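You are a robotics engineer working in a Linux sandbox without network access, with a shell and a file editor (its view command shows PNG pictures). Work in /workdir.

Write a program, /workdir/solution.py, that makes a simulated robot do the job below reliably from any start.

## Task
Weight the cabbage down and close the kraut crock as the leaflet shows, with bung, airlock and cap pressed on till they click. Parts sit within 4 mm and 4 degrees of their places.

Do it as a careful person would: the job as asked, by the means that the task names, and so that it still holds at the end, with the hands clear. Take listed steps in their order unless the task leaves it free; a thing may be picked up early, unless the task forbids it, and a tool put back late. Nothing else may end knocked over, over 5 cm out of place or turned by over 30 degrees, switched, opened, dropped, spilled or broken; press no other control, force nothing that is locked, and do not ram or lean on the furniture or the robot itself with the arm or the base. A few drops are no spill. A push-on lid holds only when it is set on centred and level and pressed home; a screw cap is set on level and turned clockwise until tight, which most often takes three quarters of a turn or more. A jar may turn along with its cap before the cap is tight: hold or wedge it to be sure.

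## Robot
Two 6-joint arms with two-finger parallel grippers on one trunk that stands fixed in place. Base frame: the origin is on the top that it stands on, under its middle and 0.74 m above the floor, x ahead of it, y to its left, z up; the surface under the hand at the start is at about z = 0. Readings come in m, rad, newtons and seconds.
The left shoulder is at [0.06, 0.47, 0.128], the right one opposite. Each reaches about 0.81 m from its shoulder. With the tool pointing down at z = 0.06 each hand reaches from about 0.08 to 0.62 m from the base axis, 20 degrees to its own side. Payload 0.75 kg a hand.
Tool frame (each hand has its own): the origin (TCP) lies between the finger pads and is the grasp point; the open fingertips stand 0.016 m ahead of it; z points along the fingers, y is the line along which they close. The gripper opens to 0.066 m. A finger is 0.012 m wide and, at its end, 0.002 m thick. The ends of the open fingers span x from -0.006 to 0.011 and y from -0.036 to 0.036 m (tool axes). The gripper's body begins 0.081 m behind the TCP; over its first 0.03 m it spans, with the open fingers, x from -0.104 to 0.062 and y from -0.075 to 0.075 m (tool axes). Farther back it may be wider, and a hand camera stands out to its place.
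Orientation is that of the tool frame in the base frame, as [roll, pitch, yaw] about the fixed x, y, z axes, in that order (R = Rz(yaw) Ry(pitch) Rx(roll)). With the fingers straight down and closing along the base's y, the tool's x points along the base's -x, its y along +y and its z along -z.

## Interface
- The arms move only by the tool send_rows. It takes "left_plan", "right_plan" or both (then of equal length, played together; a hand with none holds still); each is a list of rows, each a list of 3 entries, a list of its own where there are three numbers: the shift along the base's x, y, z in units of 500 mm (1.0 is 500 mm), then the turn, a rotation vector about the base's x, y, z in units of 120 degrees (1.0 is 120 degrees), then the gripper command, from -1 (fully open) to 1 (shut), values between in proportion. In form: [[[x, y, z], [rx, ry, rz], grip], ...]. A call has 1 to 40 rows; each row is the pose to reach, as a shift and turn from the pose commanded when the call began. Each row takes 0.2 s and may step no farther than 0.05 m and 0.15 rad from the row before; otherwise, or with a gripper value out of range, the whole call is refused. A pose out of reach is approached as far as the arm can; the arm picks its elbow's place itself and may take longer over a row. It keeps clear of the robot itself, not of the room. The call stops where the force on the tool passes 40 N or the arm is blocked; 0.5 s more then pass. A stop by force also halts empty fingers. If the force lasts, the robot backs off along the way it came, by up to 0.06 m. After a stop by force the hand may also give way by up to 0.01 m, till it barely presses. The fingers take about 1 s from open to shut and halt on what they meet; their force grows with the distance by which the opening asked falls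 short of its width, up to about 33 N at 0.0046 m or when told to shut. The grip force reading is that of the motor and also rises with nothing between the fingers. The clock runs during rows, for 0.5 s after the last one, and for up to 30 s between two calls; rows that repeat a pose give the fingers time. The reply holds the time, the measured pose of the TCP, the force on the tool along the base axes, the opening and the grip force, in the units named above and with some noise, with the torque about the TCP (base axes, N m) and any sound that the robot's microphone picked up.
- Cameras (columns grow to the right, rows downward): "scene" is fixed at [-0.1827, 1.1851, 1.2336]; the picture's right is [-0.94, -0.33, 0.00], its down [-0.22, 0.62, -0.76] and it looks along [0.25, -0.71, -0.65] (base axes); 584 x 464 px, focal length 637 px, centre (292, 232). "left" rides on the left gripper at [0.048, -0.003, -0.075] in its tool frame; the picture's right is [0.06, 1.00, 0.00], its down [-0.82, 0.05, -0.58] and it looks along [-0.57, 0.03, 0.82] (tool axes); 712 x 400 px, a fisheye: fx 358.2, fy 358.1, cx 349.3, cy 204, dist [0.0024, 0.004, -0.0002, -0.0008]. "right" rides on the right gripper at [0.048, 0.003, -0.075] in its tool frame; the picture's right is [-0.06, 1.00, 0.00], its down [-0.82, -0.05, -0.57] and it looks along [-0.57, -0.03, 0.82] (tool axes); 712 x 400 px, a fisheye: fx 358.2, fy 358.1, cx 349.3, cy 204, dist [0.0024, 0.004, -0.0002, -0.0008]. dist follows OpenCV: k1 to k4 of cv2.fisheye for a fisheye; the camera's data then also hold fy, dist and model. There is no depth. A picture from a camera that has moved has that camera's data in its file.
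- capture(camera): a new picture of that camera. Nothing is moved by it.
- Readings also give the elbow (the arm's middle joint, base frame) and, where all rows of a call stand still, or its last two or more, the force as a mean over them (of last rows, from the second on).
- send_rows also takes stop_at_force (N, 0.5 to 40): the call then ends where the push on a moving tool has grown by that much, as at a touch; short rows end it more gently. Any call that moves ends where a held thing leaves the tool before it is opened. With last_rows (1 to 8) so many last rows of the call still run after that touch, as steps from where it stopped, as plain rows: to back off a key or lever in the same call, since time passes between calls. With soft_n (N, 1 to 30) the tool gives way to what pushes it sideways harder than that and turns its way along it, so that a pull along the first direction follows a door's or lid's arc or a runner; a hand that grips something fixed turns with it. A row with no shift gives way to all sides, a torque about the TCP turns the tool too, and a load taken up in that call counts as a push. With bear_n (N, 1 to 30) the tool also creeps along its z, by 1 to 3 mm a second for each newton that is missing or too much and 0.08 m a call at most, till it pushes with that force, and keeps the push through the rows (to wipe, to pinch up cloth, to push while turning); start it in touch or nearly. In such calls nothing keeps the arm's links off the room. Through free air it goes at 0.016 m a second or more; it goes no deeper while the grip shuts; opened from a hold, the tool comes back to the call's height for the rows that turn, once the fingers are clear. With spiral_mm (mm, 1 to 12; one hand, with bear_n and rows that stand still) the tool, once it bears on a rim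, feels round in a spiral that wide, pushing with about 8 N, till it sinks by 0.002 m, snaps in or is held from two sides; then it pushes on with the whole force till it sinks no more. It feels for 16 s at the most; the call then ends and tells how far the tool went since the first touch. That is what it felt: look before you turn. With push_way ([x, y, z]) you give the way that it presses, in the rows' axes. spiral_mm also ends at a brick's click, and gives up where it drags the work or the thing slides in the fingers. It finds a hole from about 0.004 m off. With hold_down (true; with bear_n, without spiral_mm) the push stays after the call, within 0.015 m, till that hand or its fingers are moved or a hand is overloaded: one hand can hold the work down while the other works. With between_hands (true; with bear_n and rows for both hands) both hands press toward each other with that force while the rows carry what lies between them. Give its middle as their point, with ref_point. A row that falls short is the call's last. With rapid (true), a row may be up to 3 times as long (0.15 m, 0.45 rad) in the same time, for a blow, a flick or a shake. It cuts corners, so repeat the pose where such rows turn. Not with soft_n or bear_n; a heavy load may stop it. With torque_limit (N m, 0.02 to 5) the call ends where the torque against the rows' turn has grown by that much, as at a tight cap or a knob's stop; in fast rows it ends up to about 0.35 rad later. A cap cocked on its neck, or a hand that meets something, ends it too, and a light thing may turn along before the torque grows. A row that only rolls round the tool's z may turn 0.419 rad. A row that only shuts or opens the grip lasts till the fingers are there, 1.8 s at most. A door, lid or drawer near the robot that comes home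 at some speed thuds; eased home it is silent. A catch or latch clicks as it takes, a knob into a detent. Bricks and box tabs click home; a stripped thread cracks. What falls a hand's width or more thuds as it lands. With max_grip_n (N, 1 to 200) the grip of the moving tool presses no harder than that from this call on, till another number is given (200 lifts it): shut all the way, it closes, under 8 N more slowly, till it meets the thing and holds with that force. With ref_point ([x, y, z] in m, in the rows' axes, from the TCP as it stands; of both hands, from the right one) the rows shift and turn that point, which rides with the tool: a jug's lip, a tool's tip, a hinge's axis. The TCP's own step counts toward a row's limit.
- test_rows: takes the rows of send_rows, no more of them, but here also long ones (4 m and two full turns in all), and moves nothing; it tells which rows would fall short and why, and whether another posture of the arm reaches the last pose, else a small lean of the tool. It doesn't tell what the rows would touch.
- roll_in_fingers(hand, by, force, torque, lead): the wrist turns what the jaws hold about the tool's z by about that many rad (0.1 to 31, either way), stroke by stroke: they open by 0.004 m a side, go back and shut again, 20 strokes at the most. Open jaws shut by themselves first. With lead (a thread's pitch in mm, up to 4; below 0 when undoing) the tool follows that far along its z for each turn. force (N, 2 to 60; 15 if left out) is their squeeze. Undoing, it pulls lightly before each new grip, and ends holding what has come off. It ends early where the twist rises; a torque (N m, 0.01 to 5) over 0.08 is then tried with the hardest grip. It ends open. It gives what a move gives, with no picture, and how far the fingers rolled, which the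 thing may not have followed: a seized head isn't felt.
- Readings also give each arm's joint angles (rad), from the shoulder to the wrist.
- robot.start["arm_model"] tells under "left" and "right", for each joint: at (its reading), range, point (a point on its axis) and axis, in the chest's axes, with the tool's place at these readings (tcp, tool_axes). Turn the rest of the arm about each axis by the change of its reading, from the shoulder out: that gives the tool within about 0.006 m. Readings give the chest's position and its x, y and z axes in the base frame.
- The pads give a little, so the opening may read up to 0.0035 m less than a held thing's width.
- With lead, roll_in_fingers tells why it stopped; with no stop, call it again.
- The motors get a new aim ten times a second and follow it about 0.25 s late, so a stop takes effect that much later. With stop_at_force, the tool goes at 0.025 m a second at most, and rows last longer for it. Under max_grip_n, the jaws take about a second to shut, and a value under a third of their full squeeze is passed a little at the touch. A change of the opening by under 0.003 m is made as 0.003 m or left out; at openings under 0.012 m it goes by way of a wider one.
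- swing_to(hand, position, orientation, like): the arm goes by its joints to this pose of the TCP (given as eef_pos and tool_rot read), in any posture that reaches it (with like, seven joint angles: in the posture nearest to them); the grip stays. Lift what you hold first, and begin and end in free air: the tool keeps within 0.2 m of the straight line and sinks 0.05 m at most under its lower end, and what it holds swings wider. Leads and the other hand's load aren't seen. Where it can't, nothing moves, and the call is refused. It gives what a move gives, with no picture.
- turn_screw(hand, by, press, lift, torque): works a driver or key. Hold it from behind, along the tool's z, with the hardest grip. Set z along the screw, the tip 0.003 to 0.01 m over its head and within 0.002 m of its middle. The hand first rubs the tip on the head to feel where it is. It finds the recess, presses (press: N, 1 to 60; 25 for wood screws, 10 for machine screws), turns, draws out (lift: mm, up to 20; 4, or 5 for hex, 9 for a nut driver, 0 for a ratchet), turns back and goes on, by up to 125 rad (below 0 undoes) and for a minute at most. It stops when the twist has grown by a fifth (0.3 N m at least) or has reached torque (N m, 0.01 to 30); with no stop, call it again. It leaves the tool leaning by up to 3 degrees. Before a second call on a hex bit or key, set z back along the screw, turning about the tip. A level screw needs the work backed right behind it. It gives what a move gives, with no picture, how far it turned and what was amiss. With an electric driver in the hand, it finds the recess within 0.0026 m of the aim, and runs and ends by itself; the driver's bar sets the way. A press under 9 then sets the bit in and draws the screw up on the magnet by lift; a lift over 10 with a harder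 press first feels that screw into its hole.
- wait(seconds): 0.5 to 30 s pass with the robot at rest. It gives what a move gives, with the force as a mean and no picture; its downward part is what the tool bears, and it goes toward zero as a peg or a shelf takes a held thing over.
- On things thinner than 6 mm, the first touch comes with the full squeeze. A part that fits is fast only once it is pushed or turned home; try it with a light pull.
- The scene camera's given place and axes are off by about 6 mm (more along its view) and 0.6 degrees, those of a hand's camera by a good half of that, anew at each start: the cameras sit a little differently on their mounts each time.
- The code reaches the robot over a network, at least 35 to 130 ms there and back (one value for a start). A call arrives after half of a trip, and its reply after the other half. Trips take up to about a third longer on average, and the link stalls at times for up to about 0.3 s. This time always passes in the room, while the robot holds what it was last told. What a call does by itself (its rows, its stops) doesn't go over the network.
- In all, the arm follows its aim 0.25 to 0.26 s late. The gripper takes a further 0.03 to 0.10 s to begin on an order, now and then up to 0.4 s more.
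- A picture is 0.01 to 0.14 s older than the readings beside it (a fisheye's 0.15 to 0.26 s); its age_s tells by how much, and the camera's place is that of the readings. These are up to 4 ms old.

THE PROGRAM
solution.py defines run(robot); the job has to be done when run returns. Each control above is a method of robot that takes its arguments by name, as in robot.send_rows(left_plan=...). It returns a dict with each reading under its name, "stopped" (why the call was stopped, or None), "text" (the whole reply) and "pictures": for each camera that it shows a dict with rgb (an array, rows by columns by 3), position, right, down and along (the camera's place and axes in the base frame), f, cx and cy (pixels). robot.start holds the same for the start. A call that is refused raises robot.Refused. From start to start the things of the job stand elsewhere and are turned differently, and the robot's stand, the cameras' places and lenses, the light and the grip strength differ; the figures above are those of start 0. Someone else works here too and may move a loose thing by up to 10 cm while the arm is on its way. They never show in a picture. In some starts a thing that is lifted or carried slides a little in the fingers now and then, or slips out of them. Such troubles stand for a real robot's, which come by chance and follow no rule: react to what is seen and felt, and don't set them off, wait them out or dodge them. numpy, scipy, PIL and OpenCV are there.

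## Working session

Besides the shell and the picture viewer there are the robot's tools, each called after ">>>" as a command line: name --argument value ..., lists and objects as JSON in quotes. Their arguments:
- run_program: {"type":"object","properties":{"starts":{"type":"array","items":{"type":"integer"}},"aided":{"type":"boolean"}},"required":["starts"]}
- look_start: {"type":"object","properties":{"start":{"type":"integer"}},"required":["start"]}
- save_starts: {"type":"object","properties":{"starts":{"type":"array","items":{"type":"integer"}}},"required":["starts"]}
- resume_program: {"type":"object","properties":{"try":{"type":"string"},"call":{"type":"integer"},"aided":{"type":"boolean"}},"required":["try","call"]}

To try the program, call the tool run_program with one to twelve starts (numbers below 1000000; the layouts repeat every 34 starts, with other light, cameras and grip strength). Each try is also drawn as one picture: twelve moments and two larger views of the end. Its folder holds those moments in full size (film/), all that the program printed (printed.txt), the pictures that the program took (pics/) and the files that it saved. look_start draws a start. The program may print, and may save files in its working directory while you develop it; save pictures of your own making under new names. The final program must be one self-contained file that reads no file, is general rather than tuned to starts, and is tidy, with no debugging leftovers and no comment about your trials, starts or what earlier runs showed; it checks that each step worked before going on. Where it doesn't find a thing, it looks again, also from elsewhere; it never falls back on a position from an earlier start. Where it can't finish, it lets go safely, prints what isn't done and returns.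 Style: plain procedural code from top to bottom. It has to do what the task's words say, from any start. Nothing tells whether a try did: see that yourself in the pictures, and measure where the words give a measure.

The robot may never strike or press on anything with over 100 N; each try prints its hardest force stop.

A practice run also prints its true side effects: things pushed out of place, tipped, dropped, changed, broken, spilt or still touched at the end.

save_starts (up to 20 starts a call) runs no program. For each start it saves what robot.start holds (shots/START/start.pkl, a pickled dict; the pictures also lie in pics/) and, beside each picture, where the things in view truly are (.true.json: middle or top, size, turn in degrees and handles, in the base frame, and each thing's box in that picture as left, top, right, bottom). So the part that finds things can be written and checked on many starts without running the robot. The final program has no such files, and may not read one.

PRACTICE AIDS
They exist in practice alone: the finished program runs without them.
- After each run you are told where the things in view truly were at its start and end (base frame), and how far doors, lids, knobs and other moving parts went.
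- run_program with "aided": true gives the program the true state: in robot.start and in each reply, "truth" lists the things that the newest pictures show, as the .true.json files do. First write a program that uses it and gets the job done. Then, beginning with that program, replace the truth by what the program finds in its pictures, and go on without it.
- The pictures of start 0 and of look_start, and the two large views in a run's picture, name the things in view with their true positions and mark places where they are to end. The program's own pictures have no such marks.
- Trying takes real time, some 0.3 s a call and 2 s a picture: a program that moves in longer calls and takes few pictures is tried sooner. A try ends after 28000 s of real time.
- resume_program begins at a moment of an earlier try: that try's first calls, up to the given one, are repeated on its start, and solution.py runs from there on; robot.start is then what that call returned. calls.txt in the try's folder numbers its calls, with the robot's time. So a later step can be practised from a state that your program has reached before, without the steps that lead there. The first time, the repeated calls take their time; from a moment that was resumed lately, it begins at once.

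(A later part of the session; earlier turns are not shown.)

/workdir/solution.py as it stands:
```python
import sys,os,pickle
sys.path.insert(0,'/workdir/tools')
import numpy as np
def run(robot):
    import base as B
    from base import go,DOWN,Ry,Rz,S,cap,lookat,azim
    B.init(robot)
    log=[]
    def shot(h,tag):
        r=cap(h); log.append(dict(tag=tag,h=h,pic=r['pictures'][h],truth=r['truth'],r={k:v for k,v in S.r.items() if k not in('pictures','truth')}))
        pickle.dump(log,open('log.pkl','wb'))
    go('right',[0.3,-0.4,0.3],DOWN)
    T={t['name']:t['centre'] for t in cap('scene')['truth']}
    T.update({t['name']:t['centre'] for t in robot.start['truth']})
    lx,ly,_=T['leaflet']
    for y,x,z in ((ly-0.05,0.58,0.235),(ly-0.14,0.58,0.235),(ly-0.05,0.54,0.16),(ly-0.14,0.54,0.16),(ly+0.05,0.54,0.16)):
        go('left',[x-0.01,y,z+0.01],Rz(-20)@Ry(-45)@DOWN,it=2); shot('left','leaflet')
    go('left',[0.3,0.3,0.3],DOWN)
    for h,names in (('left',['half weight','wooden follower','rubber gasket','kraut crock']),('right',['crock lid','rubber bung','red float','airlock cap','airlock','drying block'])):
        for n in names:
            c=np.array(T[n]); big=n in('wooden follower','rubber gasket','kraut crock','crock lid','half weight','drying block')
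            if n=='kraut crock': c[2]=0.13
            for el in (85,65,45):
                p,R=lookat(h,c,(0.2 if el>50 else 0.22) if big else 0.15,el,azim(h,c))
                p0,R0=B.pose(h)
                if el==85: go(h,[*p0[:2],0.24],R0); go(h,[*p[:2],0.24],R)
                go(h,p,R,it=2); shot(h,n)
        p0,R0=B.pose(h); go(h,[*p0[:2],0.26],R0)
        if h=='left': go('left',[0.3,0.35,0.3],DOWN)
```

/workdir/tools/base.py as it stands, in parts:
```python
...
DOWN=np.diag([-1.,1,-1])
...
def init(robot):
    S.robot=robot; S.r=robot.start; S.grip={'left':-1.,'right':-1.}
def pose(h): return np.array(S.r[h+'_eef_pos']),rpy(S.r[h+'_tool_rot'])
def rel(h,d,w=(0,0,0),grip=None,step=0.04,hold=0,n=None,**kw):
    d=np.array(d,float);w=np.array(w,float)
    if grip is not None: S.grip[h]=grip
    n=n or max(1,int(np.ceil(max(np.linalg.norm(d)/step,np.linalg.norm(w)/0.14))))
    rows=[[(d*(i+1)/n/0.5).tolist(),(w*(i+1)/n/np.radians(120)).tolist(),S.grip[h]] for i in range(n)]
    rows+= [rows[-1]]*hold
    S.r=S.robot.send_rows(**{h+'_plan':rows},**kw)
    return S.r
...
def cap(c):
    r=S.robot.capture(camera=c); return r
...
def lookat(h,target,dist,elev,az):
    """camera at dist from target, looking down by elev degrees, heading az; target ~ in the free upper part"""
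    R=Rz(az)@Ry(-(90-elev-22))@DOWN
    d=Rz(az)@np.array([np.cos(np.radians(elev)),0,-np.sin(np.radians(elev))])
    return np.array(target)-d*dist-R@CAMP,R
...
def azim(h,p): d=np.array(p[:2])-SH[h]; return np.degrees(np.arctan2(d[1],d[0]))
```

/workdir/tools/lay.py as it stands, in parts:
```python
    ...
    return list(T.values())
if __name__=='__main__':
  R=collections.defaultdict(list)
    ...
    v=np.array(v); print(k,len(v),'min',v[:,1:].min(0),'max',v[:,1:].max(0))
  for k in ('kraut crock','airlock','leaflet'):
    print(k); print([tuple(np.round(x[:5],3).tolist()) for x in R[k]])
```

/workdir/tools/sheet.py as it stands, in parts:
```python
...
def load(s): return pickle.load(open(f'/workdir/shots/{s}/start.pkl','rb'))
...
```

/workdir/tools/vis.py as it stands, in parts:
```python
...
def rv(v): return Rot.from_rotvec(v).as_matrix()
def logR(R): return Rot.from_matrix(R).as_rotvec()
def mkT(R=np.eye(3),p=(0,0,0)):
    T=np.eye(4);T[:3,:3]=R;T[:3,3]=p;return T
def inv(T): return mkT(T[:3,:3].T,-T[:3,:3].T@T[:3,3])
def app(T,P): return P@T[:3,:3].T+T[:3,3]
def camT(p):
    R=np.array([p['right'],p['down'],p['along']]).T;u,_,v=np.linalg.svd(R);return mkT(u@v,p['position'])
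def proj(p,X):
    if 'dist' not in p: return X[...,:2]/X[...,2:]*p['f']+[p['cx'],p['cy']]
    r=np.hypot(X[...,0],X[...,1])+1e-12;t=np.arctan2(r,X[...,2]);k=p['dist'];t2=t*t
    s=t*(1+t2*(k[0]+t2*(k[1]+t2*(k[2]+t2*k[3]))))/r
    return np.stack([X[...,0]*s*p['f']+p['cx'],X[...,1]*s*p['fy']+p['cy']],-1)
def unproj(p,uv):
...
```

```bash
cd /workdir; cat >> tools/vis.py <<'E'

def prep(p,sig=0.8):
    p=dict(p);im=cv2.GaussianBlur(p['rgb'].astype(np.float32),(0,0),sig)
    p['im']=im;p['T']=camT(p)
    g=im.mean(2)
    p['mask']=np.zeros(g.shape,bool)
    return p
def ring(r,z,n=48,c=(0,0),a0=0,a1=2*np.pi):
    a=a0+(a1-a0)*(np.arange(n)+.5)/n
    return np.stack([c[0]+r*np.cos(a),c[1]+r*np.sin(a),a*0+z,-np.sin(a),np.cos(a),a*0],1)
def seg(p,q,n=8):
    p=np.array(p,float);q=np.array(q,float);t=((np.arange(n)+.5)/n)[:,None];d=(q-p)/np.linalg.norm(q-p)
    return np.hstack([p+(q-p)*t,np.tile(d,(n,1))])
def wall(r,z0,z1,c,n=6):
    rho=np.hypot(c[0],c[1]);ph=np.arctan2(c[1],c[0]);da=np.arccos(min(r/rho,0.9999))
    return np.vstack([seg([r*np.cos(a),r*np.sin(a),z0],[r*np.cos(a),r*np.sin(a),z1],n) for a in(ph-da,ph+da)])
def inside(blocks,P,m=0.0004):
    r=np.hypot(P[...,0],P[...,1]);z=P[...,2];o=np.zeros(r.shape,bool)
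    for r0,r1,z0,z1 in blocks: o|=(r>=r0+m*(r0>0))&(r<r1-m)&(z>z0+m)&(z<z1-m)
    return o
STEPS=np.cumsum(np.linspace(0.0005,0.005,56))
def visible(sh,E,c):
    d=c-E[:,:3];d/=np.linalg.norm(d,axis=1,keepdims=True)
    Q=E[:,None,:3]+d[:,None]*STEPS[:,None]
    o=inside(sh['blocks'],Q) if 'inside' not in sh else sh['inside'](Q)
    return ~o.any(1)
def edges(sh,c):
    E=list(sh['lines'])+[wall(*w,c) for w in sh.get('walls',[])]
    return np.vstack(E),np.concatenate([np.full(len(e),i) for i,e in enumerate(E)])
def image_edges(p,TO,E):
    X=app(TO,E[:,:3]);uv=proj(p,X);t=proj(p,X+E[:,3:]@TO[:3,:3].T*2e-4)-uv
    t/=np.linalg.norm(t,axis=1,keepdims=True)+1e-12
    return uv,np.stack([-t[:,1],t[:,0]],1)
def samp(im,uv):
    s=uv.shape[:-1];uv=uv.reshape(-1,1,2).astype(np.float32)
    out=[cv2.remap(im,uv[i:i+30000,:,0],uv[i:i+30000,:,1],cv2.INTER_LINEAR,borderMode=cv2.BORDER_REPLICATE) for i in range(0,len(uv),30000)]
    return np.concatenate(out).reshape(s+(-1,))
def search(p,uv,n,rng):
    s=np.arange(-rng-1,rng+1.01,0.5);t=np.stack([n[:,1],-n[:,0]],1)
    Q=uv[:,None]+n[:,None]*s[:,None]
    v=sum(samp(p['im'],Q+t[:,None]*k) for k in(-1.2,0,1.2))/3
    g=np.linalg.norm(v[:,2:]-v[:,:-2],axis=2);s=s[1:-1]
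    pk=(g[:,1:-1]>=g[:,2:])&(g[:,1:-1]>g[:,:-2])
    sc=np.where(pk,np.sqrt(g[:,1:-1])*np.exp(-0.5*(s[1:-1]/(0.8*rng))**2),0)
    k=sc.argmax(1)+1;i=np.arange(len(uv));a,b,c=g[i,k-1],g[i,k],g[i,k+1]
    off=s[k]+0.25*(a-c)/np.minimum(a-2*b+c,-1e-6)
    return off,np.where(sc.max(1)>0,b,0)
def finger_mask(p):
    g=cv2.GaussianBlur(p['rgb'].astype(np.float32),(0,0),1.5).max(2)
    m=np.zeros(g.shape,np.uint8)
    cv2.fillPoly(m,[np.array([[0,175],[245,115],[252,160],[190,400],[0,400]]),np.array([[712,185],[455,118],[448,165],[500,400],[712,400]])],1)
    return m>0
def inimg(p,uv,m=3):
    H,W=p['rgb'].shape[:2];ok=(uv[:,0]>m)&(uv[:,0]<W-1-m)&(uv[:,1]>m)&(uv[:,1]<H-1-m)
    u=np.clip(np.round(uv).astype(int),0,[W-1,H-1]);return ok&~p['mask'][u[:,1],u[:,0]]
def coarse(p,uv,n,R=45):
    gx=cv2.Sobel(p['im'],-1,1,0)/8;gy=cv2.Sobel(p['im'],-1,0,1)/8
    gx[p['mask']]=0;gy[p['mask']]=0
    pad=R+400;gx=np.pad(gx,((pad,pad),(pad,pad),(0,0)));gy=np.pad(gy,((pad,pad),(pad,pad),(0,0)))
    S=np.zeros((2*R+1,2*R+1),np.float32)
    for (u,v),(a,b) in zip(np.round(uv).astype(int)+pad,n):
        if min(u,v)<R or u+R>=gx.shape[1] or v+R>=gx.shape[0]: continue
        sl=np.s_[v-R:v+R+1,u-R:u+R+1];S+=np.sqrt(np.linalg.norm(gx[sl]*a+gy[sl]*b,axis=2))
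    S=cv2.GaussianBlur(S,(0,0),1);j,i=np.unravel_index(S.argmax(),S.shape);return np.array([i-R,j-R],float)
def draw(p,uvs,s=3,crop=None,col=(0,255,0)):
    im=cv2.resize(np.ascontiguousarray(p['rgb'][:,:,::-1]),None,fx=s,fy=s,interpolation=cv2.INTER_CUBIC)
    for u in uvs: cv2.circle(im,tuple(np.round(((u+.5)*s-.5)*16).astype(int)),14,col,-1,cv2.LINE_AA,4)
    if crop is not None:
        c=np.mean(uvs,0);x=int(np.clip(c[0]-crop,0,im.shape[1]/s-2*crop)*s);y=int(np.clip(c[1]-crop,0,im.shape[0]/s-2*crop)*s);im=im[y:y+int(2*crop*s),x:x+int(2*crop*s)]
    return im
E
cat > tools/dims.py <<'E'
import pickle,sys,numpy as np,cv2
sys.path.insert(0,'/workdir/tools')
from vis import *
from scipy.optimize import least_squares
def follower(d):
    L=[ring(d['R'],d['t'],72),ring(d['R'],0,72),ring(d['rk'],d['H'],16)]
    for n,r,a in((12,d['r1'],d['a1']),(6,d['r2'],d['a2'])):
        for k in range(n): L.append(ring(d['rh'],d['t'],6,(r*np.cos(a+k*2*np.pi/n),r*np.sin(a+k*2*np.pi/n))))
    return dict(lines=L,walls=[(d['rk'],d['t'],d['H'])],blocks=[(0,d['R'],0,d['t']),(0,d['rk'],0,d['H'])])
def crock(d):
    return dict(lines=[ring(d['R'],d['H'],72),ring(d['ri'],d['H'],72),ring(d['rb'],d['zs'],72),ring(d['rb'],d['zc'],72),ring(d['R'],d['zf'],72),ring(d['ro'],d['b0'],48),ring(d['ro'],d['b1'],48),ring(d['ro'],d['b2'],48),ring(d['ro'],d['b3'],48)],walls=[(d['ro'],0.005,d['zf'])],
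      blocks=[(0,d['ro'],0,d['zc']),(d['rb'],d['ro'],0,d['zs']),(d['rb'],d['R'],d['zf'],d['zs']),(d['ri'],d['R'],d['zf'],d['H'])])
def gasket(d): return dict(lines=[ring(d[r],d[z],72) for r in('R','ri') for z in('z0','H')],blocks=[(d['ri'],d['R'],d['z0'],d['H'])])
def lid(d): return dict(lines=[ring(d['R'],d['t'],72),ring(d['R'],d['z0'],72),ring(d['rn'],d['H'],32),ring(d['rn'],d['t'],32),ring(d['rh'],d['H'],24),ring(d['rl'],0,24)],walls=[(d['rn'],d['t'],d['H'])],blocks=[(d['rh'],d['R'],d['z0'],d['t']),(d['rh'],d['rn'],0.002,d['H'])])
def bung(d): return dict(lines=[ring(d['R'],d['H'],36),ring(d['R'],d['t'],36),ring(d['rh'],d['H'],20),ring(d['rp'],0,24)],walls=[(d['R'],d['t'],d['H']),(d['rp'],0,d['t'])],blocks=[(d['rh'],d['R'],d['t'],d['H']),(d['rh'],d['rp'],0,d['H'])])
def cyl(d): return dict(lines=[ring(d['R'],d['H'],36),ring(d['R'],0,36)],walls=[(d['R'],0,d['H'])],blocks=[(0,d['R'],0,d['H'])])
def airlock(d): return dict(lines=[ring(d['R'],d['H'],36),ring(d['R'],d['t'],36),ring(d['rt'],0,12),ring(d['R'],d['b'],36)],walls=[(d['R'],d['t'],d['H']),(d['rs'],0.005,d['t'])],blocks=[(0,d['R'],d['t'],d['H']),(0,d['rs'],0.001,d['H'])])
def weight(d):
    R,t,H,g,rn,a,y0,y1=[d[k] for k in 'R t H g rn a y0 y1'.split()]
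    L=[];b=np.arcsin(g/R);X=R*np.cos(b);bn=np.arcsin(g/rn)
    for z in(0,t):
        L+=[ring(R,z,36,a0=b,a1=np.pi-b),ring(rn,z,8,a0=bn,a1=np.pi-bn),seg([rn,g,z],[X,g,z],10),seg([-rn,g,z],[-X,g,z],10)]
    for z in(t,H): L+=[seg([-a,y0,z],[a,y0,z]),seg([-a,y1,z],[a,y1,z]),seg([a,y0,z],[a,y1,z],3),seg([-a,y0,z],[-a,y1,z],3)]
    def ins(P,m=0.0004):
        x,y,z=P[...,0],P[...,1],P[...,2];r=np.hypot(x,y)
        return (r<R-m)&(r>rn+m)&(y>g+m)&(z>m)&(z<t-m)|(abs(x)<a-m)&(y>y0+m)&(y<y1-m)&(z>m)&(z<H-m)
    return dict(lines=L,inside=ins)
M={'wooden follower':(follower,dict(R=.059,t=.008,rk=.0065,H=.043,r1=.045,r2=.026,a1=0.,a2=0.,rh=.0028),['R','H']),
'kraut crock':(crock,dict(R=.078,H=.132,ri=.075,rb=.063,zs=.12,zc=.06,zf=.115,ro=.070,b0=.016,b1=.019,b2=.095,b3=.099),['R','H']),
'rubber gasket':(gasket,dict(R=.0725,ri=.0635,z0=.016,H=.020),['R','z0','H']),
'crock lid':(lid,dict(R=.072,t=.014,z0=.007,rn=.021,H=.037,rh=.013,rl=.013),['R','H']),
'rubber bung':(bung,dict(R=.016,H=.028,t=.014,rh=.006,rp=.012),['R','H']),
'red float':(cyl,dict(R=.011,H=.033),['R']),'airlock cap':(cyl,dict(R=.0215,H=.013),['R']),
'airlock':(airlock,dict(R=.0175,H=.082,t=.026,rs=.0048,rt=.004,b=.06),['R','H']),
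'half weight':(weight,dict(R=.058,t=.018,H=.033,g=.002,rn=.01,a=.019,y0=.024,y1=.036),['R','H'])}
def truthT(t):
    R=rv([0,0,np.radians(t['yaw'])]);c=np.array(t['centre'])
    if t['name']=='airlock': 
        return None
    if t['name']=='half weight': return mkT(R,[*(c-R@[0,0.030,0])[:2],0])
    return mkT(R,[c[0],c[1],0])
def pert(T,x): return mkT(rv(x[3:])@T[:3,:3],T[:3,3]+x[:3])
def fitdims(name,views,Ts,free=True,rngs=(8,6,4,3,2,2),do_coarse=True):
    fn,d,fixed=M[name];d=dict(d);keys=[k for k in d if k not in fixed]
    TO=[inv(p['T'])@T for p,T in zip(views,Ts)]
    for i,p in enumerate(views):
        if not do_coarse: break
        sh=fn(d);c=inv(TO[i])[:3,3];E,_=edges(sh,c);v=visible(sh,E,c);uv,n=image_edges(p,TO[i],E[v]);s=coarse(p,uv,n)
        m=uv.mean(0);a,b=unproj(p,m),unproj(p,m+s);TO[i]=mkT(rv(np.cross(a,b)))@TO[i]
    T0=[T.copy() for T in TO]
    for it,rng in enumerate(rngs):
        sh=fn(d);obs=[]
        for p,T in zip(views,TO):
            c=inv(T)[:3,3];E,_=edges(sh,c);uv,n=image_edges(p,T,E);v=visible(sh,E,c)&inimg(p,uv)
            off,g=search(p,uv,n,rng);v&=g>2;obs.append((v,(uv+n*off[:,None])[v],n[v],np.sqrt(np.minimum(g[v]/12,1))))
        kk=keys if free and it>0 else []
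        def res(x):
            dd=dict(d);dd.update({k:d[k]+x[j] for j,k in enumerate(kk)});sh=fn(dd);r=[x[:len(kk)]*300]
            for i,(p,T,(v,q,n,w)) in enumerate(zip(views,TO,obs)):
                T=pert(T,x[len(kk)+6*i:len(kk)+6*i+6]);E,_=edges(sh,inv(T)[:3,3])
                r+=[((proj(p,app(T,E[v,:3]))-q)*n).sum(1)*w,logR(T[:3,:3]@T0[i][:3,:3].T)*20]
            return np.concatenate(r)
        o=least_squares(res,np.zeros(len(kk)+6*len(views)),loss='cauchy',f_scale=rng/5,x_scale=1e-3,max_nfev=15)
        d.update({k:d[k]+o.x[j] for j,k in enumerate(kk)});TO=[pert(T,o.x[len(kk)+6*i:len(kk)+6*i+6]) for i,T in enumerate(TO)]
    print(name,{k:round(float(v)*1000,2) for k,v in d.items()},'rms',np.median(abs(o.fun)).round(3))
    out=[]
    for p,T in zip(views,TO):
        sh=fn(d);c=inv(T)[:3,3];E,_=edges(sh,c);uv,n=image_edges(p,T,E);v=visible(sh,E,c)&inimg(p,uv);out.append(uv[v])
    return d,TO,out
if __name__=='__main__':
    L=pickle.load(open('/workdir/runs/005_start6/log.pkl','rb'));rows=[]
    for name in sys.argv[1:]:
        ls=[l for l in L if l['tag']==name]
        if name=='kraut crock': ls+=[l for l in L if l['tag']=='wooden follower'][1:]
        views=[prep(l['pic']) for l in ls]
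        for p in views: p['mask']=finger_mask(p)
        t=[t for t in ls[0]['truth'] if t['name']==name][-1];T=truthT(t)
        if name=='airlock':
            a=np.radians(t['yaw']+180);z=np.array([np.cos(a),np.sin(a),0]);T=mkT(np.array([np.cross([0,0,1],z),[0,0,1],z]).T,np.array(t['centre'])-z*0.041)
        d,TO,uv=fitdims(name,views,[T]*len(views))
        for p,A in zip(views,TO):
            W=p['T']@A;print('   dpos',np.round((W[:3,3]-T[:3,3])*1000,1),'drot',np.round(np.degrees(logR(W[:3,:3]@T[:3,:3].T)),1))
        big=d['R']>0.03 or name=='airlock'
        rows.append(np.hstack([draw(p,u,*((2,135) if big else (4,67.5))) for p,u in list(zip(views,uv))[-3:]]))
    cv2.imwrite('/workdir/view/m.jpg',np.vstack(rows))
E
python3 tools/dims.py 'wooden follower' 'kraut crock' 'half weight'
```

```text
wooden follower {'R': 59.0, 't': 6.5, 'rk': 6.02, 'H': 43.0, 'r1': 44.74, 'r2': 25.44, 'a1': -0.29, 'a2': -1.14, 'rh': 2.48} rms 0.281
   dpos [ 8.5 13.8 -7.1] drot [ 3.3 -0.4 -3.4]
   dpos [ 8.9 10.  -7.4] drot [ 3.9 -0.5 -3.6]
   dpos [  9.8   4.8 -12.7] drot [ 4.1 -1.3 -3.3]
kraut crock {'R': 78.0, 'H': 132.0, 'ri': 75.46, 'rb': 62.72, 'zs': 122.94, 'zc': 66.54, 'zf': 116.64, 'ro': 70.6, 'b0': 20.72, 'b1': 23.37, 'b2': 97.8, 'b3': 99.87} rms 0.28
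   dpos [ 8.3 14.7 -6.5] drot [ 2.4 -1.5  0.4]
   dpos [12.2 14.9 -8.1] drot [ 3.  -2.   1.2]
   dpos [ 12.2  13.5 -10.6] drot [ 3.3 -2.2  1.3]
   dpos [ 16.   43.4 -38. ] drot [10.   1.2  4.9]
   dpos [  5.7  27.9 -24.4] drot [4.7 2.4 4.3]
half weight {'R': 58.0, 't': 15.73, 'H': 33.0, 'g': 1.93, 'rn': 10.3, 'a': 17.33, 'y0': 24.74, 'y1': 38.84} rms 0.162
   dpos [-1.4  6.4 -1.2] drot [ 6.4 -5.2 -2. ]
   dpos [-2.4  4.2 -7.4] drot [ 2.9  3.1 -2.6]
   dpos [  1.5  -1.3 -11.3] drot [ 3.3  1.9 -3.5]
```

View /workdir/view/m.jpg

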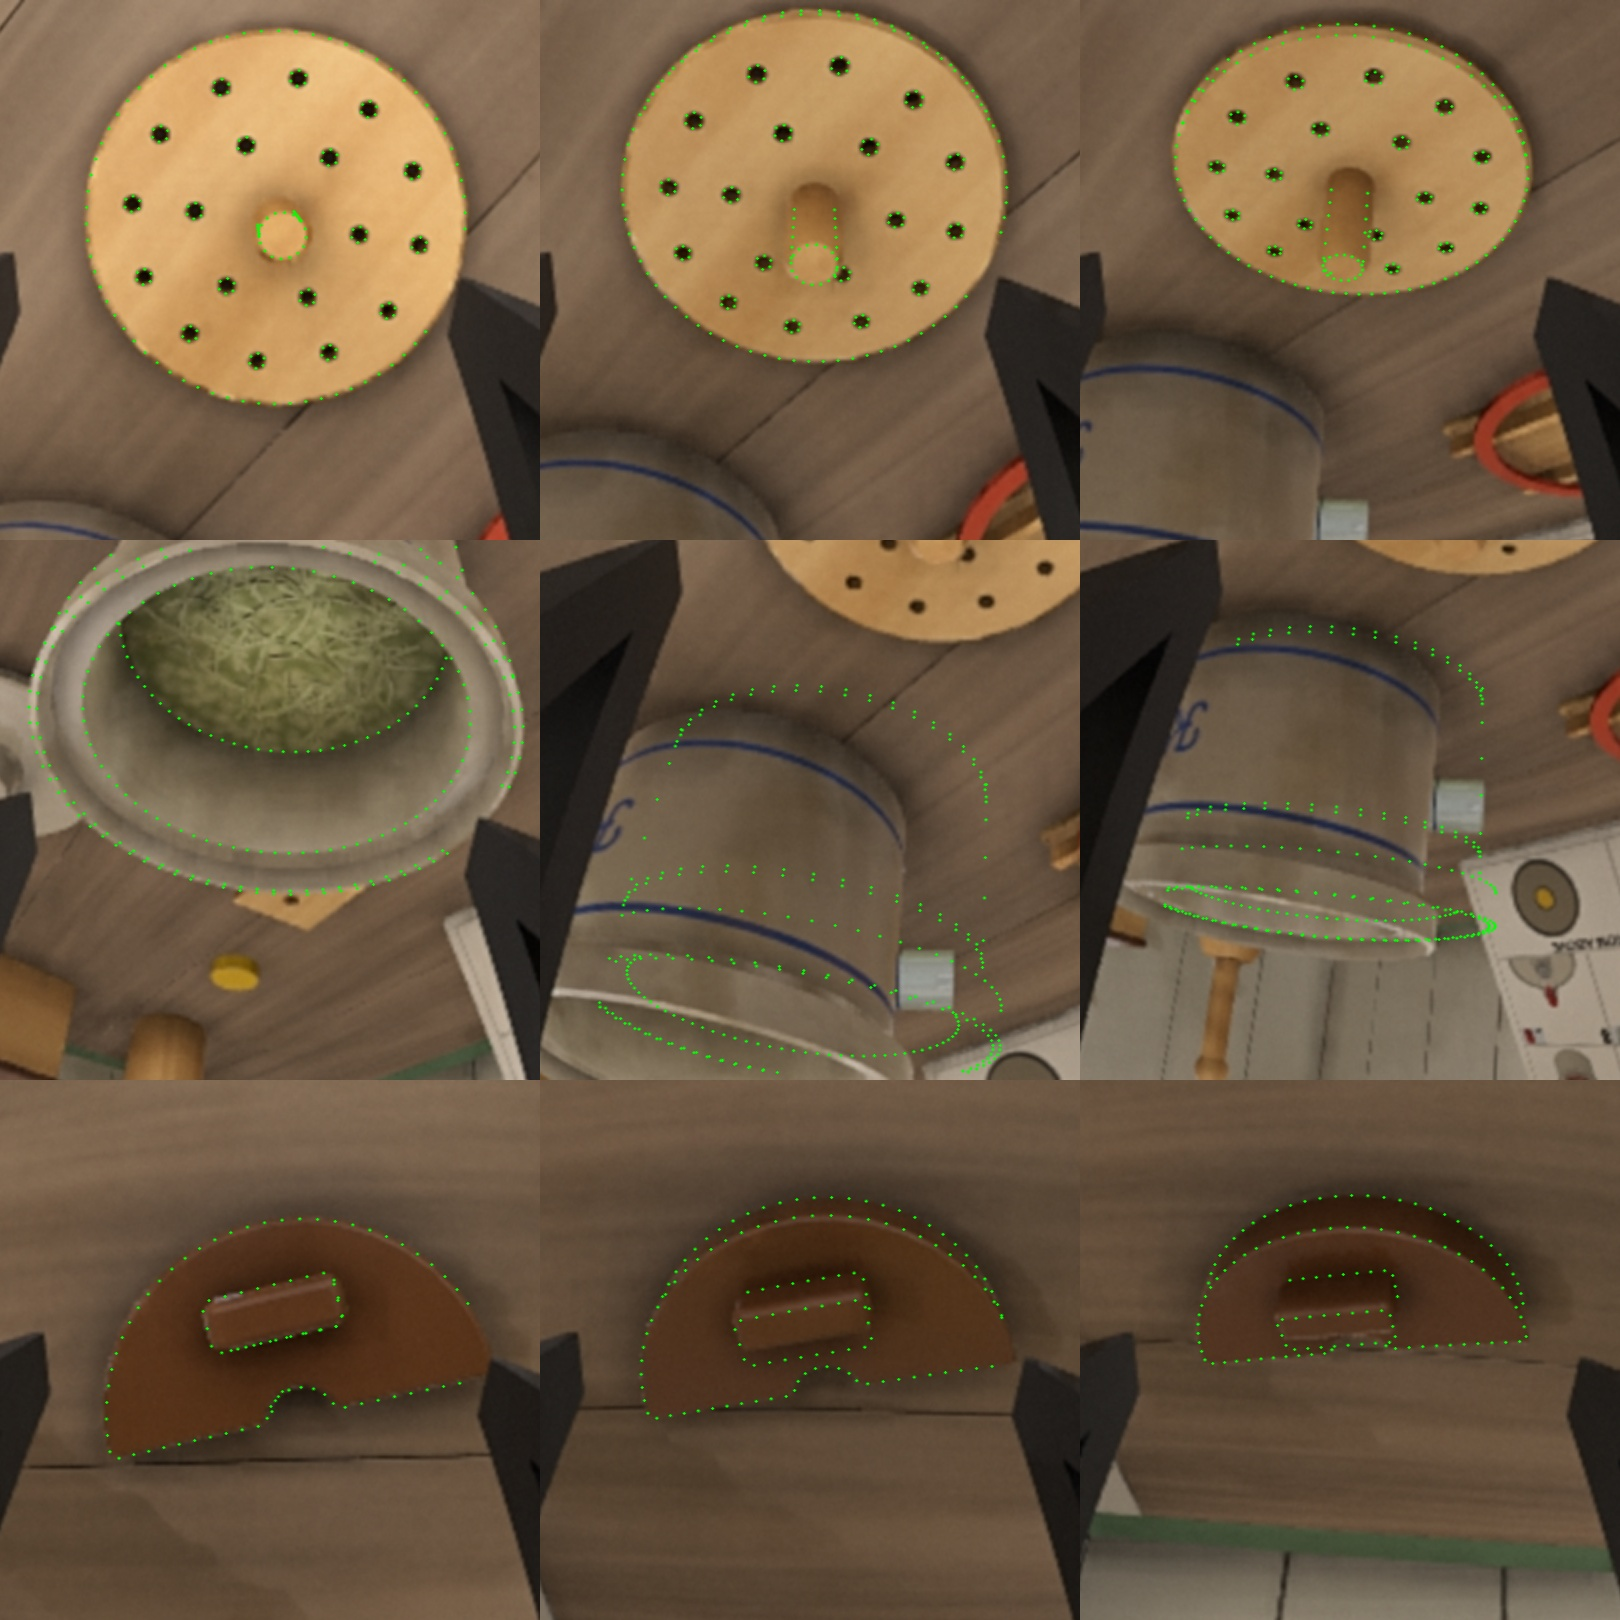

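```bash
cd /workdir; cat >> tools/base.py <<'E'
class Kin:
    def __init__(s,m):
        J=[0,1,3,4,5,6];s.at=np.array(m['at'])[J];s.rng=np.array(m['range'])[J];s.pt=np.array(m['point'])[J]+[0,0,0.128];s.ax=np.array(m['axis'])[J]
        s.ax/=np.linalg.norm(s.ax,axis=1,keepdims=True)
        u,_,v=np.linalg.svd(np.array(m['tool_axes']).T);s.T=np.eye(4);s.T[:3,:3]=u@v;s.T[:3,3]=np.array(m['tcp'])+[0,0,0.128]
    def fk(s,q,full=False):
        T=np.eye(4);A=[];P=[]
        for a,p,d in zip(s.ax,s.pt,q-s.at):
            A.append(T[:3,:3]@a);P.append(T[:3,:3]@p+T[:3,3])
            M=np.eye(4);M[:3,:3]=rv(a*d);M[:3,3]=p-M[:3,:3]@p;T=T@M
        return (T@s.T,np.array(A),np.array(P)) if full else T@s.T
def joints(h,r=None): return np.array((r or S.r)[h+'_joint angles'])[[0,1,3,4,5,6]]
E
cat > solution.py <<'E'
import sys,os,pickle
sys.path.insert(0,'/workdir/tools')
import numpy as np
def run(robot):
    import base as B
    from base import go,DOWN,Ry,Rz,S,cap,lookat,azim,Kin,joints,rel,logR
    B.init(robot)
    log=[]
    def shot(h,tag):
        r=cap(h); log.append(dict(tag=tag,h=h,pic=r['pictures'][h],truth=r['truth'],r={k:v for k,v in S.r.items() if k not in('pictures','truth')},model=robot.start['arm_model']))
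    def mv(h,p,R,**kw):
        p0,R0=B.pose(h); rel(h,np.array(p)-p0,logR(R@R0.T),**kw)
    mv('right',[0.3,-0.4,0.3],DOWN)
    T={t['name']:t['centre'] for t in cap('scene')['truth']}
    T.update({t['name']:t['centre'] for t in robot.start['truth']})
    h='left';K=Kin(robot.start['arm_model'][h]);c=np.array(T['wooden follower']);c[2]=0.01
    az=azim(h,c)
    p,R=lookat(h,c,0.25,72,az);p+=R[:,0]*0.03
    mv(h,[*p[:2],0.25],R);mv(h,p,R);mv(h,p,R,hold=2);q0=joints(h)
    for j in range(6):
        for sg in(1,-1):
            q=q0.copy();q[j]+=sg*(0.06 if j<3 else 0.15);A=K.fk(q);A0=K.fk(q0)
            d=A[:3,3]-A0[:3,3];w=logR(A[:3,:3]@A0[:3,:3].T)
            rel(h,d,w,n=3,hold=2);shot(h,f'out{j}{sg}');rel(h,-d,-w,n=3,hold=2);shot(h,f'back{j}{sg}')
    rs=np.random.RandomState(1)
    for i in range(30):
        p,R=lookat(h,c,rs.uniform(0.24,0.36),rs.uniform(50,80),az+rs.uniform(-1,1)*(150 if i>10 else 40));p+=R[:,0]*0.03
        p[2]=max(p[2],0.19)
        mv(h,p,R,hold=2);shot(h,'rand')
    pickle.dump(log,open('log.pkl','wb'))
E
```

```text
(no output)
```

>>> run_program --starts '[6,1,12]' --aided true

```text
start 6: the program ran to its end; ended at 124 s after 113 calls; force stops 0; side effects: none; picture: runs/006_start6/film.png
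truly, at the start (base frame, m): kraut crock middle [0.277, 0.041, 0.066], turned -87.0 degrees; wooden follower middle [0.229, 0.218, 0.022], turned -87.0 degrees; half weight middle [0.325, 0.37, 0.017], turned -47.0 degrees; half weight middle [0.543, 0.406, 0.017], turned 101.0 degrees; rubber gasket middle [0.42, 0.205, 0.018], turned -90.0 degrees; crock lid middle [0.2, -0.165, 0.019], turned 155.0 degrees; red float middle [0.161, -0.363, 0.017], turned -1.0 degrees; rubber bung middle [0.242, -0.299, 0.014], turned 163.0 degrees; airlock middle [0.4, -0.014, 0.018], turned -135.0 degrees; airlock cap middle [0.461, -0.306, 0.007], turned 53.0 degrees; drying block middle [0.411, -0.117, 0.015], turned -87.0 degrees; ring rest middle [0.42, 0.205, 0.008], turned -90.0 degrees; leaflet middle [0.638, 0.076, 0.133], turned -91.0 degrees
truly, at the end (base frame, m): kraut crock middle [0.277, 0.041, 0.066], turned -87.0 degrees; wooden follower middle [0.229, 0.218, 0.022], turned -87.0 degrees; half weight middle [0.325, 0.37, 0.017], turned -47.0 degrees; half weight middle [0.543, 0.406, 0.017], turned 101.0 degrees; rubber gasket middle [0.42, 0.205, 0.018], turned -90.0 degrees; crock lid middle [0.2, -0.165, 0.019], turned 155.0 degrees; red float middle [0.161, -0.363, 0.017], turned -1.0 degrees; rubber bung middle [0.242, -0.299, 0.014], turned 163.0 degrees; airlock middle [0.4, -0.014, 0.018], turned -135.0 degrees; airlock cap middle [0.461, -0.306, 0.007], turned 53.0 degrees; pickling salt box middle [0.3, -0.5, 0.055], turned -98.0 degrees; kraut tamper middle [0.48, -0.47, 0.127], turned -90.0 degrees; ring rest middle [0.42, 0.205, 0.008], turned -90.0 degrees; drying block middle [0.411, -0.117, 0.015], turned -87.0 degrees

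start 1: the program ran to its end; ended at 120 s after 113 calls; force stops 0; side effects: none; picture: runs/006_start1/film.png
truly, at the start (base frame, m): kraut crock middle [0.232, -0.001, 0.066], turned -88.0 degrees; wooden follower middle [0.215, 0.169, 0.022], turned -76.0 degrees; half weight middle [0.197, 0.338, 0.017], turned -14.0 degrees; half weight middle [0.539, 0.336, 0.017], turned -77.0 degrees; rubber gasket middle [0.426, 0.109, 0.018], turned -103.0 degrees; crock lid middle [0.243, -0.212, 0.019], turned -88.0 degrees; red float middle [0.203, -0.415, 0.017], turned -146.0 degrees; rubber bung middle [0.252, -0.327, 0.014], turned -138.0 degrees; airlock middle [0.361, -0.418, 0.018], turned -109.0 degrees; airlock cap middle [0.378, -0.273, 0.007], turned 90.0 degrees; ring rest middle [0.426, 0.109, 0.008], turned -103.0 degrees; pickling salt box middle [0.3, -0.55, 0.055], turned -98.0 degrees; kraut tamper middle [0.48, -0.52, 0.127], turned -90.0 degrees; leaflet middle [0.636, 0.007, 0.133], turned -88.0 degrees; drying block middle [0.405, -0.165, 0.015], turned -90.0 degrees
truly, at the end (base frame, m): kraut crock middle [0.232, -0.001, 0.066], turned -88.0 degrees; wooden follower middle [0.215, 0.169, 0.022], turned -76.0 degrees; half weight middle [0.197, 0.338, 0.017], turned -14.0 degrees; half weight middle [0.539, 0.336, 0.017], turned -77.0 degrees; rubber gasket middle [0.426, 0.109, 0.018], turned -103.0 degrees; crock lid middle [0.243, -0.212, 0.019], turned -88.0 degrees; red float middle [0.203, -0.415, 0.017], turned -146.0 degrees; rubber bung middle [0.252, -0.327, 0.014], turned -138.0 degrees; airlock middle [0.361, -0.418, 0.018], turned -109.0 degrees; airlock cap middle [0.378, -0.273, 0.007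], turned 90.0 degrees; pickling salt box middle [0.3, -0.55, 0.055], turned -98.0 degrees; kraut tamper middle [0.48, -0.52, 0.127], turned -90.0 degrees; drying block middle [0.405, -0.165, 0.015], turned -90.0 degrees; ring rest middle [0.426, 0.109, 0.008], turned -103.0 degrees; cabbage middle [0.3, 0.565, 0.068], turned -70.0 degrees

start 12: the program ran to its end; ended at 117 s after 113 calls; force stops 0; side effects: none; picture: runs/006_start12/film.png
truly, at the start (base frame, m): kraut crock middle [0.248, -0.002, 0.066], turned -92.0 degrees; wooden follower middle [0.188, 0.155, 0.022], turned -178.0 degrees; half weight middle [0.118, 0.321, 0.017], turned 85.0 degrees; half weight middle [0.415, 0.354, 0.017], turned 120.0 degrees; rubber gasket middle [0.397, 0.184, 0.018], turned -91.0 degrees; crock lid middle [0.149, -0.302, 0.019], turned 30.0 degrees; red float middle [0.338, -0.355, 0.017], turned -179.0 degrees; rubber bung middle [0.329, -0.292, 0.014], turned 34.0 degrees; airlock middle [0.422, -0.046, 0.018], turned 43.0 degrees; airlock cap middle [0.319, -0.229, 0.007], turned -160.0 degrees; ring rest middle [0.397, 0.184, 0.008], turned -91.0 degrees; drying block middle [0.405, -0.165, 0.015], turned -90.0 degrees; leaflet middle [0.63, -0.107, 0.133], turned -83.0 degrees
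truly, at the end (base frame, m): kraut crock middle [0.248, -0.002, 0.066], turned -92.0 degrees; wooden follower middle [0.188, 0.155, 0.022], turned -178.0 degrees; half weight middle [0.118, 0.321, 0.017], turned 85.0 degrees; half weight middle [0.415, 0.354, 0.017], turned 120.0 degrees; rubber gasket middle [0.397, 0.184, 0.018], turned -91.0 degrees; crock lid middle [0.149, -0.302, 0.019], turned 30.0 degrees; red float middle [0.338, -0.355, 0.017], turned -179.0 degrees; rubber bung middle [0.329, -0.292, 0.014], turned 34.0 degrees; airlock middle [0.422, -0.046, 0.018], turned 43.0 degrees; airlock cap middle [0.319, -0.229, 0.007], turned -160.0 degrees; pickling salt box middle [0.3, -0.55, 0.055], turned -98.0 degrees; kraut tamper middle [0.48, -0.52, 0.127], turned -90.0 degrees; drying block middle [0.405, -0.165, 0.015], turned -90.0 degrees; ring rest middle [0.397, 0.184, 0.008], turned -91.0 degrees
```

```bash
cd /workdir; cat > tools/cal1.py <<'E'
import pickle,sys,numpy as np,cv2
sys.path.insert(0,'/workdir/tools')
from vis import *
import dims as D
from base import Kin,rpy
def fit1(p,sh,TO,rngs=(6,4,3,2,2)):
    for rng in rngs:
        c=inv(TO)[:3,3];E,_=edges(sh,c);uv,n=image_edges(p,TO,E);v=visible(sh,E,c)&inimg(p,uv)
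        off,g=search(p,uv,n,rng);v&=g>2;q=(uv+n*off[:,None])[v];n=n[v];w0=np.minimum(g[v]/12,1);P=E[v,:3]
        for k in range(3):
            f=lambda T:((proj(p,app(T,P))-q)*n).sum(1)
            r=f(TO);J=np.stack([(f(D.pert(TO,np.eye(6)[j]*1e-5))-r)/1e-5 for j in range(6)],1);w=w0/(1+(r/(rng/4))**2)
            TO=D.pert(TO,-np.linalg.solve(J.T@(J*w[:,None])+np.eye(6)*10,J.T@(w*r)))
    return TO,np.median(abs(r)),v.mean()
if __name__=='__main__':
  D.M['wooden follower'][1].update(t=0.010,r1=.045,r2=.0255,rh=.0025,rk=.007)
  fn,d,_=D.M['wooden follower']
  for run in sys.argv[1:]:
    L=pickle.load(open(f'/workdir/runs/{run}/log.pkl','rb'));out=[]
    t=[t for t in L[0]['truth'] if t['name']=='wooden follower'][0];T=D.truthT(t);sh=fn(d)
    for l in L:
        p=prep(l['pic']);p['mask']=finger_mask(p);best=None
        for dy in(-5,0,5):
            TO=inv(p['T'])@T@mkT(rv([0,0,np.radians(dy)]));c=inv(TO)[:3,3];E,_=edges(sh,c);v=visible(sh,E,c);uv,n=image_edges(p,TO,E[v])
            if dy==-5: s=coarse(p,uv[:100],n[:100])
            m=uv.mean(0);TO=mkT(rv(np.cross(unproj(p,m),unproj(p,m+s))))@TO
            o=fit1(p,sh,TO)
            if best is None or o[1]<best[1]: best=o
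        out.append(dict(TO=best[0],res=best[1],cam=p['T'],T=T,tag=l['tag'],r=l['r'],model=l['model']))
        W=p['T']@best[0]
        if l['tag']!='rand' and run.endswith('t6'): print(l['tag'],np.round((W[:3,3]-T[:3,3])*1000,1),np.round(np.degrees(logR(W[:3,:3]@T[:3,:3].T)),2),round(best[1],2),l['r']['left_joint angles'])
    print([round(float(o['res']),2) for o in out])
    pickle.dump(out,open(f'/workdir/runs/{run}/fit.pkl','wb'))
    ii=[i for i in range(24,54,3) if out[i]['res']<0.25];views=[prep(L[i]['pic']) for i in ii]
    for p in views: p['mask']=finger_mask(p)
    D.fitdims('wooden follower',views,[out[i]['cam']@out[i]['TO'] for i in ii],rngs=(2,2,2),do_coarse=False)
E
python3 tools/cal1.py 006_start6 006_start1 006_start12
```

```text
out01 [ 10.7  11.5 -11.5] [ 3.32  0.04 -3.33] 0.5 [1.037, -0.326, 0.0, 2.11, -0.003, 1.433, -0.003]
back01 [ 10.1  11.6 -14.5] [ 3.97 -0.69 -3.06] 0.33 [0.983, -0.326, 0.0, 2.11, -0.003, 1.433, -0.002]
out0-1 [  7.9  13.  -14.9] [ 4.53 -0.85 -3.08] 0.39 [0.922, -0.326, 0.0, 2.11, -0.002, 1.433, -0.005]
back0-1 [  9.3  12.2 -13.8] [ 3.77 -0.24 -3.21] 0.39 [0.976, -0.326, 0.0, 2.11, -0.002, 1.433, -0.003]
out11 [  9.2  11.4 -12.9] [ 4.09 -1.66 -3.08] 0.45 [0.983, -0.274, 0.0, 2.11, -0.005, 1.433, 0.002]
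back11 [  9.8  11.8 -14. ] [ 4.35 -0.92 -3.05] 0.34 [0.983, -0.319, 0.0, 2.112, -0.005, 1.431, 0.002]
out1-1 [ 10.6  12.6 -14.5] [ 4.75 -0.55 -2.86] 0.36 [0.983, -0.377, 0.0, 2.112, -0.003, 1.431, 0.002]
back1-1 [ 10.1  12.  -14.1] [ 4.59 -1.54 -2.82] 0.44 [0.983, -0.337, 0.0, 2.112, -0.003, 1.431, 0.002]
out21 [  8.8  10.3 -14.7] [ 3.84 -0.65 -3.31] 0.34 [0.981, -0.332, 0.0, 2.168, -0.003, 1.431, 0.002]
back21 [ 8.4 11.9 -9.9] [ 2.96  2.57 -2.47] 0.64 [0.979, -0.33, 0.0, 2.119, -0.002, 1.431, -0.002]
out2-1 [ 10.5  13.3 -13.8] [ 3.7  -0.14 -3.18] 0.31 [0.979, -0.33, 0.0, 2.058, -0.002, 1.433, -0.002]
back2-1 [  9.6  12.7 -12.9] [ 4.11  0.2  -3.23] 0.47 [0.979, -0.328, 0.0, 2.103, -0.003, 1.433, -0.002]
out31 [ 7.8 14.1 -4.6] [5.71 0.41 3.6 ] 0.51 [0.981, -0.328, 0.0, 2.105, 0.141, 1.435, 0.003]
back31 [  9.5  12.3 -12.5] [ 3.57  0.1  -3.28] 0.43 [0.981, -0.328, 0.0, 2.107, 0.0, 1.433, -0.002]
out3-1 [  9.9  13.6 -14. ] [ 4.68 -1.27 -2.72] 0.38 [0.981, -0.328, 0.0, 2.107, -0.15, 1.433, -0.003]
back3-1 [ 10.5  11.7 -14.6] [ 3.64 -0.66 -3.11] 0.32 [0.981, -0.328, 0.0, 2.108, -0.007, 1.435, -0.002]
out41 [  8.9  11.1 -14.7] [ 3.52 -0.5  -3.13] 0.34 [0.983, -0.328, 0.0, 2.108, -0.005, 1.578, 0.0]
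back41 [  9.3  12.2 -13.1] [ 4.25 -0.75 -3.03] 0.4 [0.983, -0.328, 0.0, 2.108, -0.002, 1.44, 0.0]
out4-1 [10.2 11.8 -9. ] [ 3.12  1.89 -2.16] 0.6 [0.983, -0.328, 0.0, 2.108, -0.003, 1.286, 0.0]
back4-1 [ 10.2  11.5 -14.7] [ 4.36 -1.51 -2.93] 0.34 [0.981, -0.328, 0.0, 2.108, -0.003, 1.431, 0.0]
out51 [  9.8  12.3 -13.5] [ 4.24 -1.55 -2.85] 0.47 [0.981, -0.328, 0.0, 2.108, -0.003, 1.431, 0.15]
back51 [  8.5  12.2 -10.9] [ 4.27  1.86 -2.87] 0.46 [0.981, -0.326, 0.0, 2.11, -0.003, 1.433, 0.003]
out5-1 [  9.7  12.  -13.7] [ 3.85 -0.13 -3.25] 0.36 [0.981, -0.328, 0.0, 2.11, -0.005, 1.433, -0.145]
back5-1 [ 10.4  11.4 -14.8] [ 2.45 -3.48 -2.98] 0.57 [0.981, -0.328, 0.0, 2.11, -0.002, 1.433, -0.002]
[0.5, 0.33, 0.39, 0.39, 0.45, 0.34, 0.36, 0.44, 0.34, 0.64, 0.31, 0.47, 0.51, 0.43, 0.38, 0.32, 0.34, 0.4, 0.6, 0.34, 0.47, 0.46, 0.36, 0.57, 0.36, 0.36, 0.32, 0.35, 0.39, 0.34, 0.48, 0.28, 0.37, 0.67, 0.53, 0.34, 0.36, 0.34, 0.36, 0.35, 0.32, 0.29, 0.67, 0.66, 0.67, 0.36, 0.41, 0.7, 0.45, 0.6, 0.38, 0.37, 0.39, 0.39]
wooden follower {'R': 59.0, 't': 10.0, 'rk': 7.0, 'H': 43.0, 'r1': 45.0, 'r2': 25.5, 'a1': 0.0, 'a2': 0.0, 'rh': 2.5} rms 0.0
[0.73, 0.65, 0.71, 0.74, 0.63, 0.76, 0.66, 0.64, 0.6, 0.76, 0.35, 0.79, 0.33, 0.51, 0.44, 0.67, 0.58, 0.69, 0.63, 0.77, 0.41, 0.68, 0.68, 0.69, 0.67, 0.31, 0.34, 0.37, 0.65, 0.35, 0.27, 0.27, 0.32, 0.28, 0.33, 0.48, 0.38, 0.31, 0.3, 0.34, 0.32, 0.3, 0.28, 0.33, 0.27, 0.27, 0.37, 0.36, 0.33, 0.37, 0.34, 0.43, 0.51, 0.35]
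wooden follower {'R': 59.0, 't': 10.0, 'rk': 7.0, 'H': 43.0, 'r1': 45.0, 'r2': 25.5, 'a1': 0.0, 'a2': 0.0, 'rh': 2.5} rms 0.0
[0.27, 0.3, 0.31, 0.31, 0.34, 0.38, 0.38, 0.32, 0.32, 0.32, 0.34, 0.38, 0.47, 0.38, 0.28, 0.37, 0.36, 0.3, 0.38, 0.41, 0.34, 0.31, 0.32, 0.39, 0.34, 0.32, 0.3, 0.34, 0.39, 0.34, 0.37, 0.33, 0.42, 0.47, 0.31, 0.33, 0.41, 0.36, 0.39, 0.41, 0.38, 0.3, 0.33, 0.58, 0.61, 0.53, 0.42, 0.4, 0.4, 0.37, 0.36, 0.41, 0.4, 0.37]
wooden follower {'R': 59.0, 't': 10.0, 'rk': 7.0, 'H': 43.0, 'r1': 45.0, 'r2': 25.5, 'a1': 0.0, 'a2': 0.0, 'rh': 2.5} rms 0.0
```

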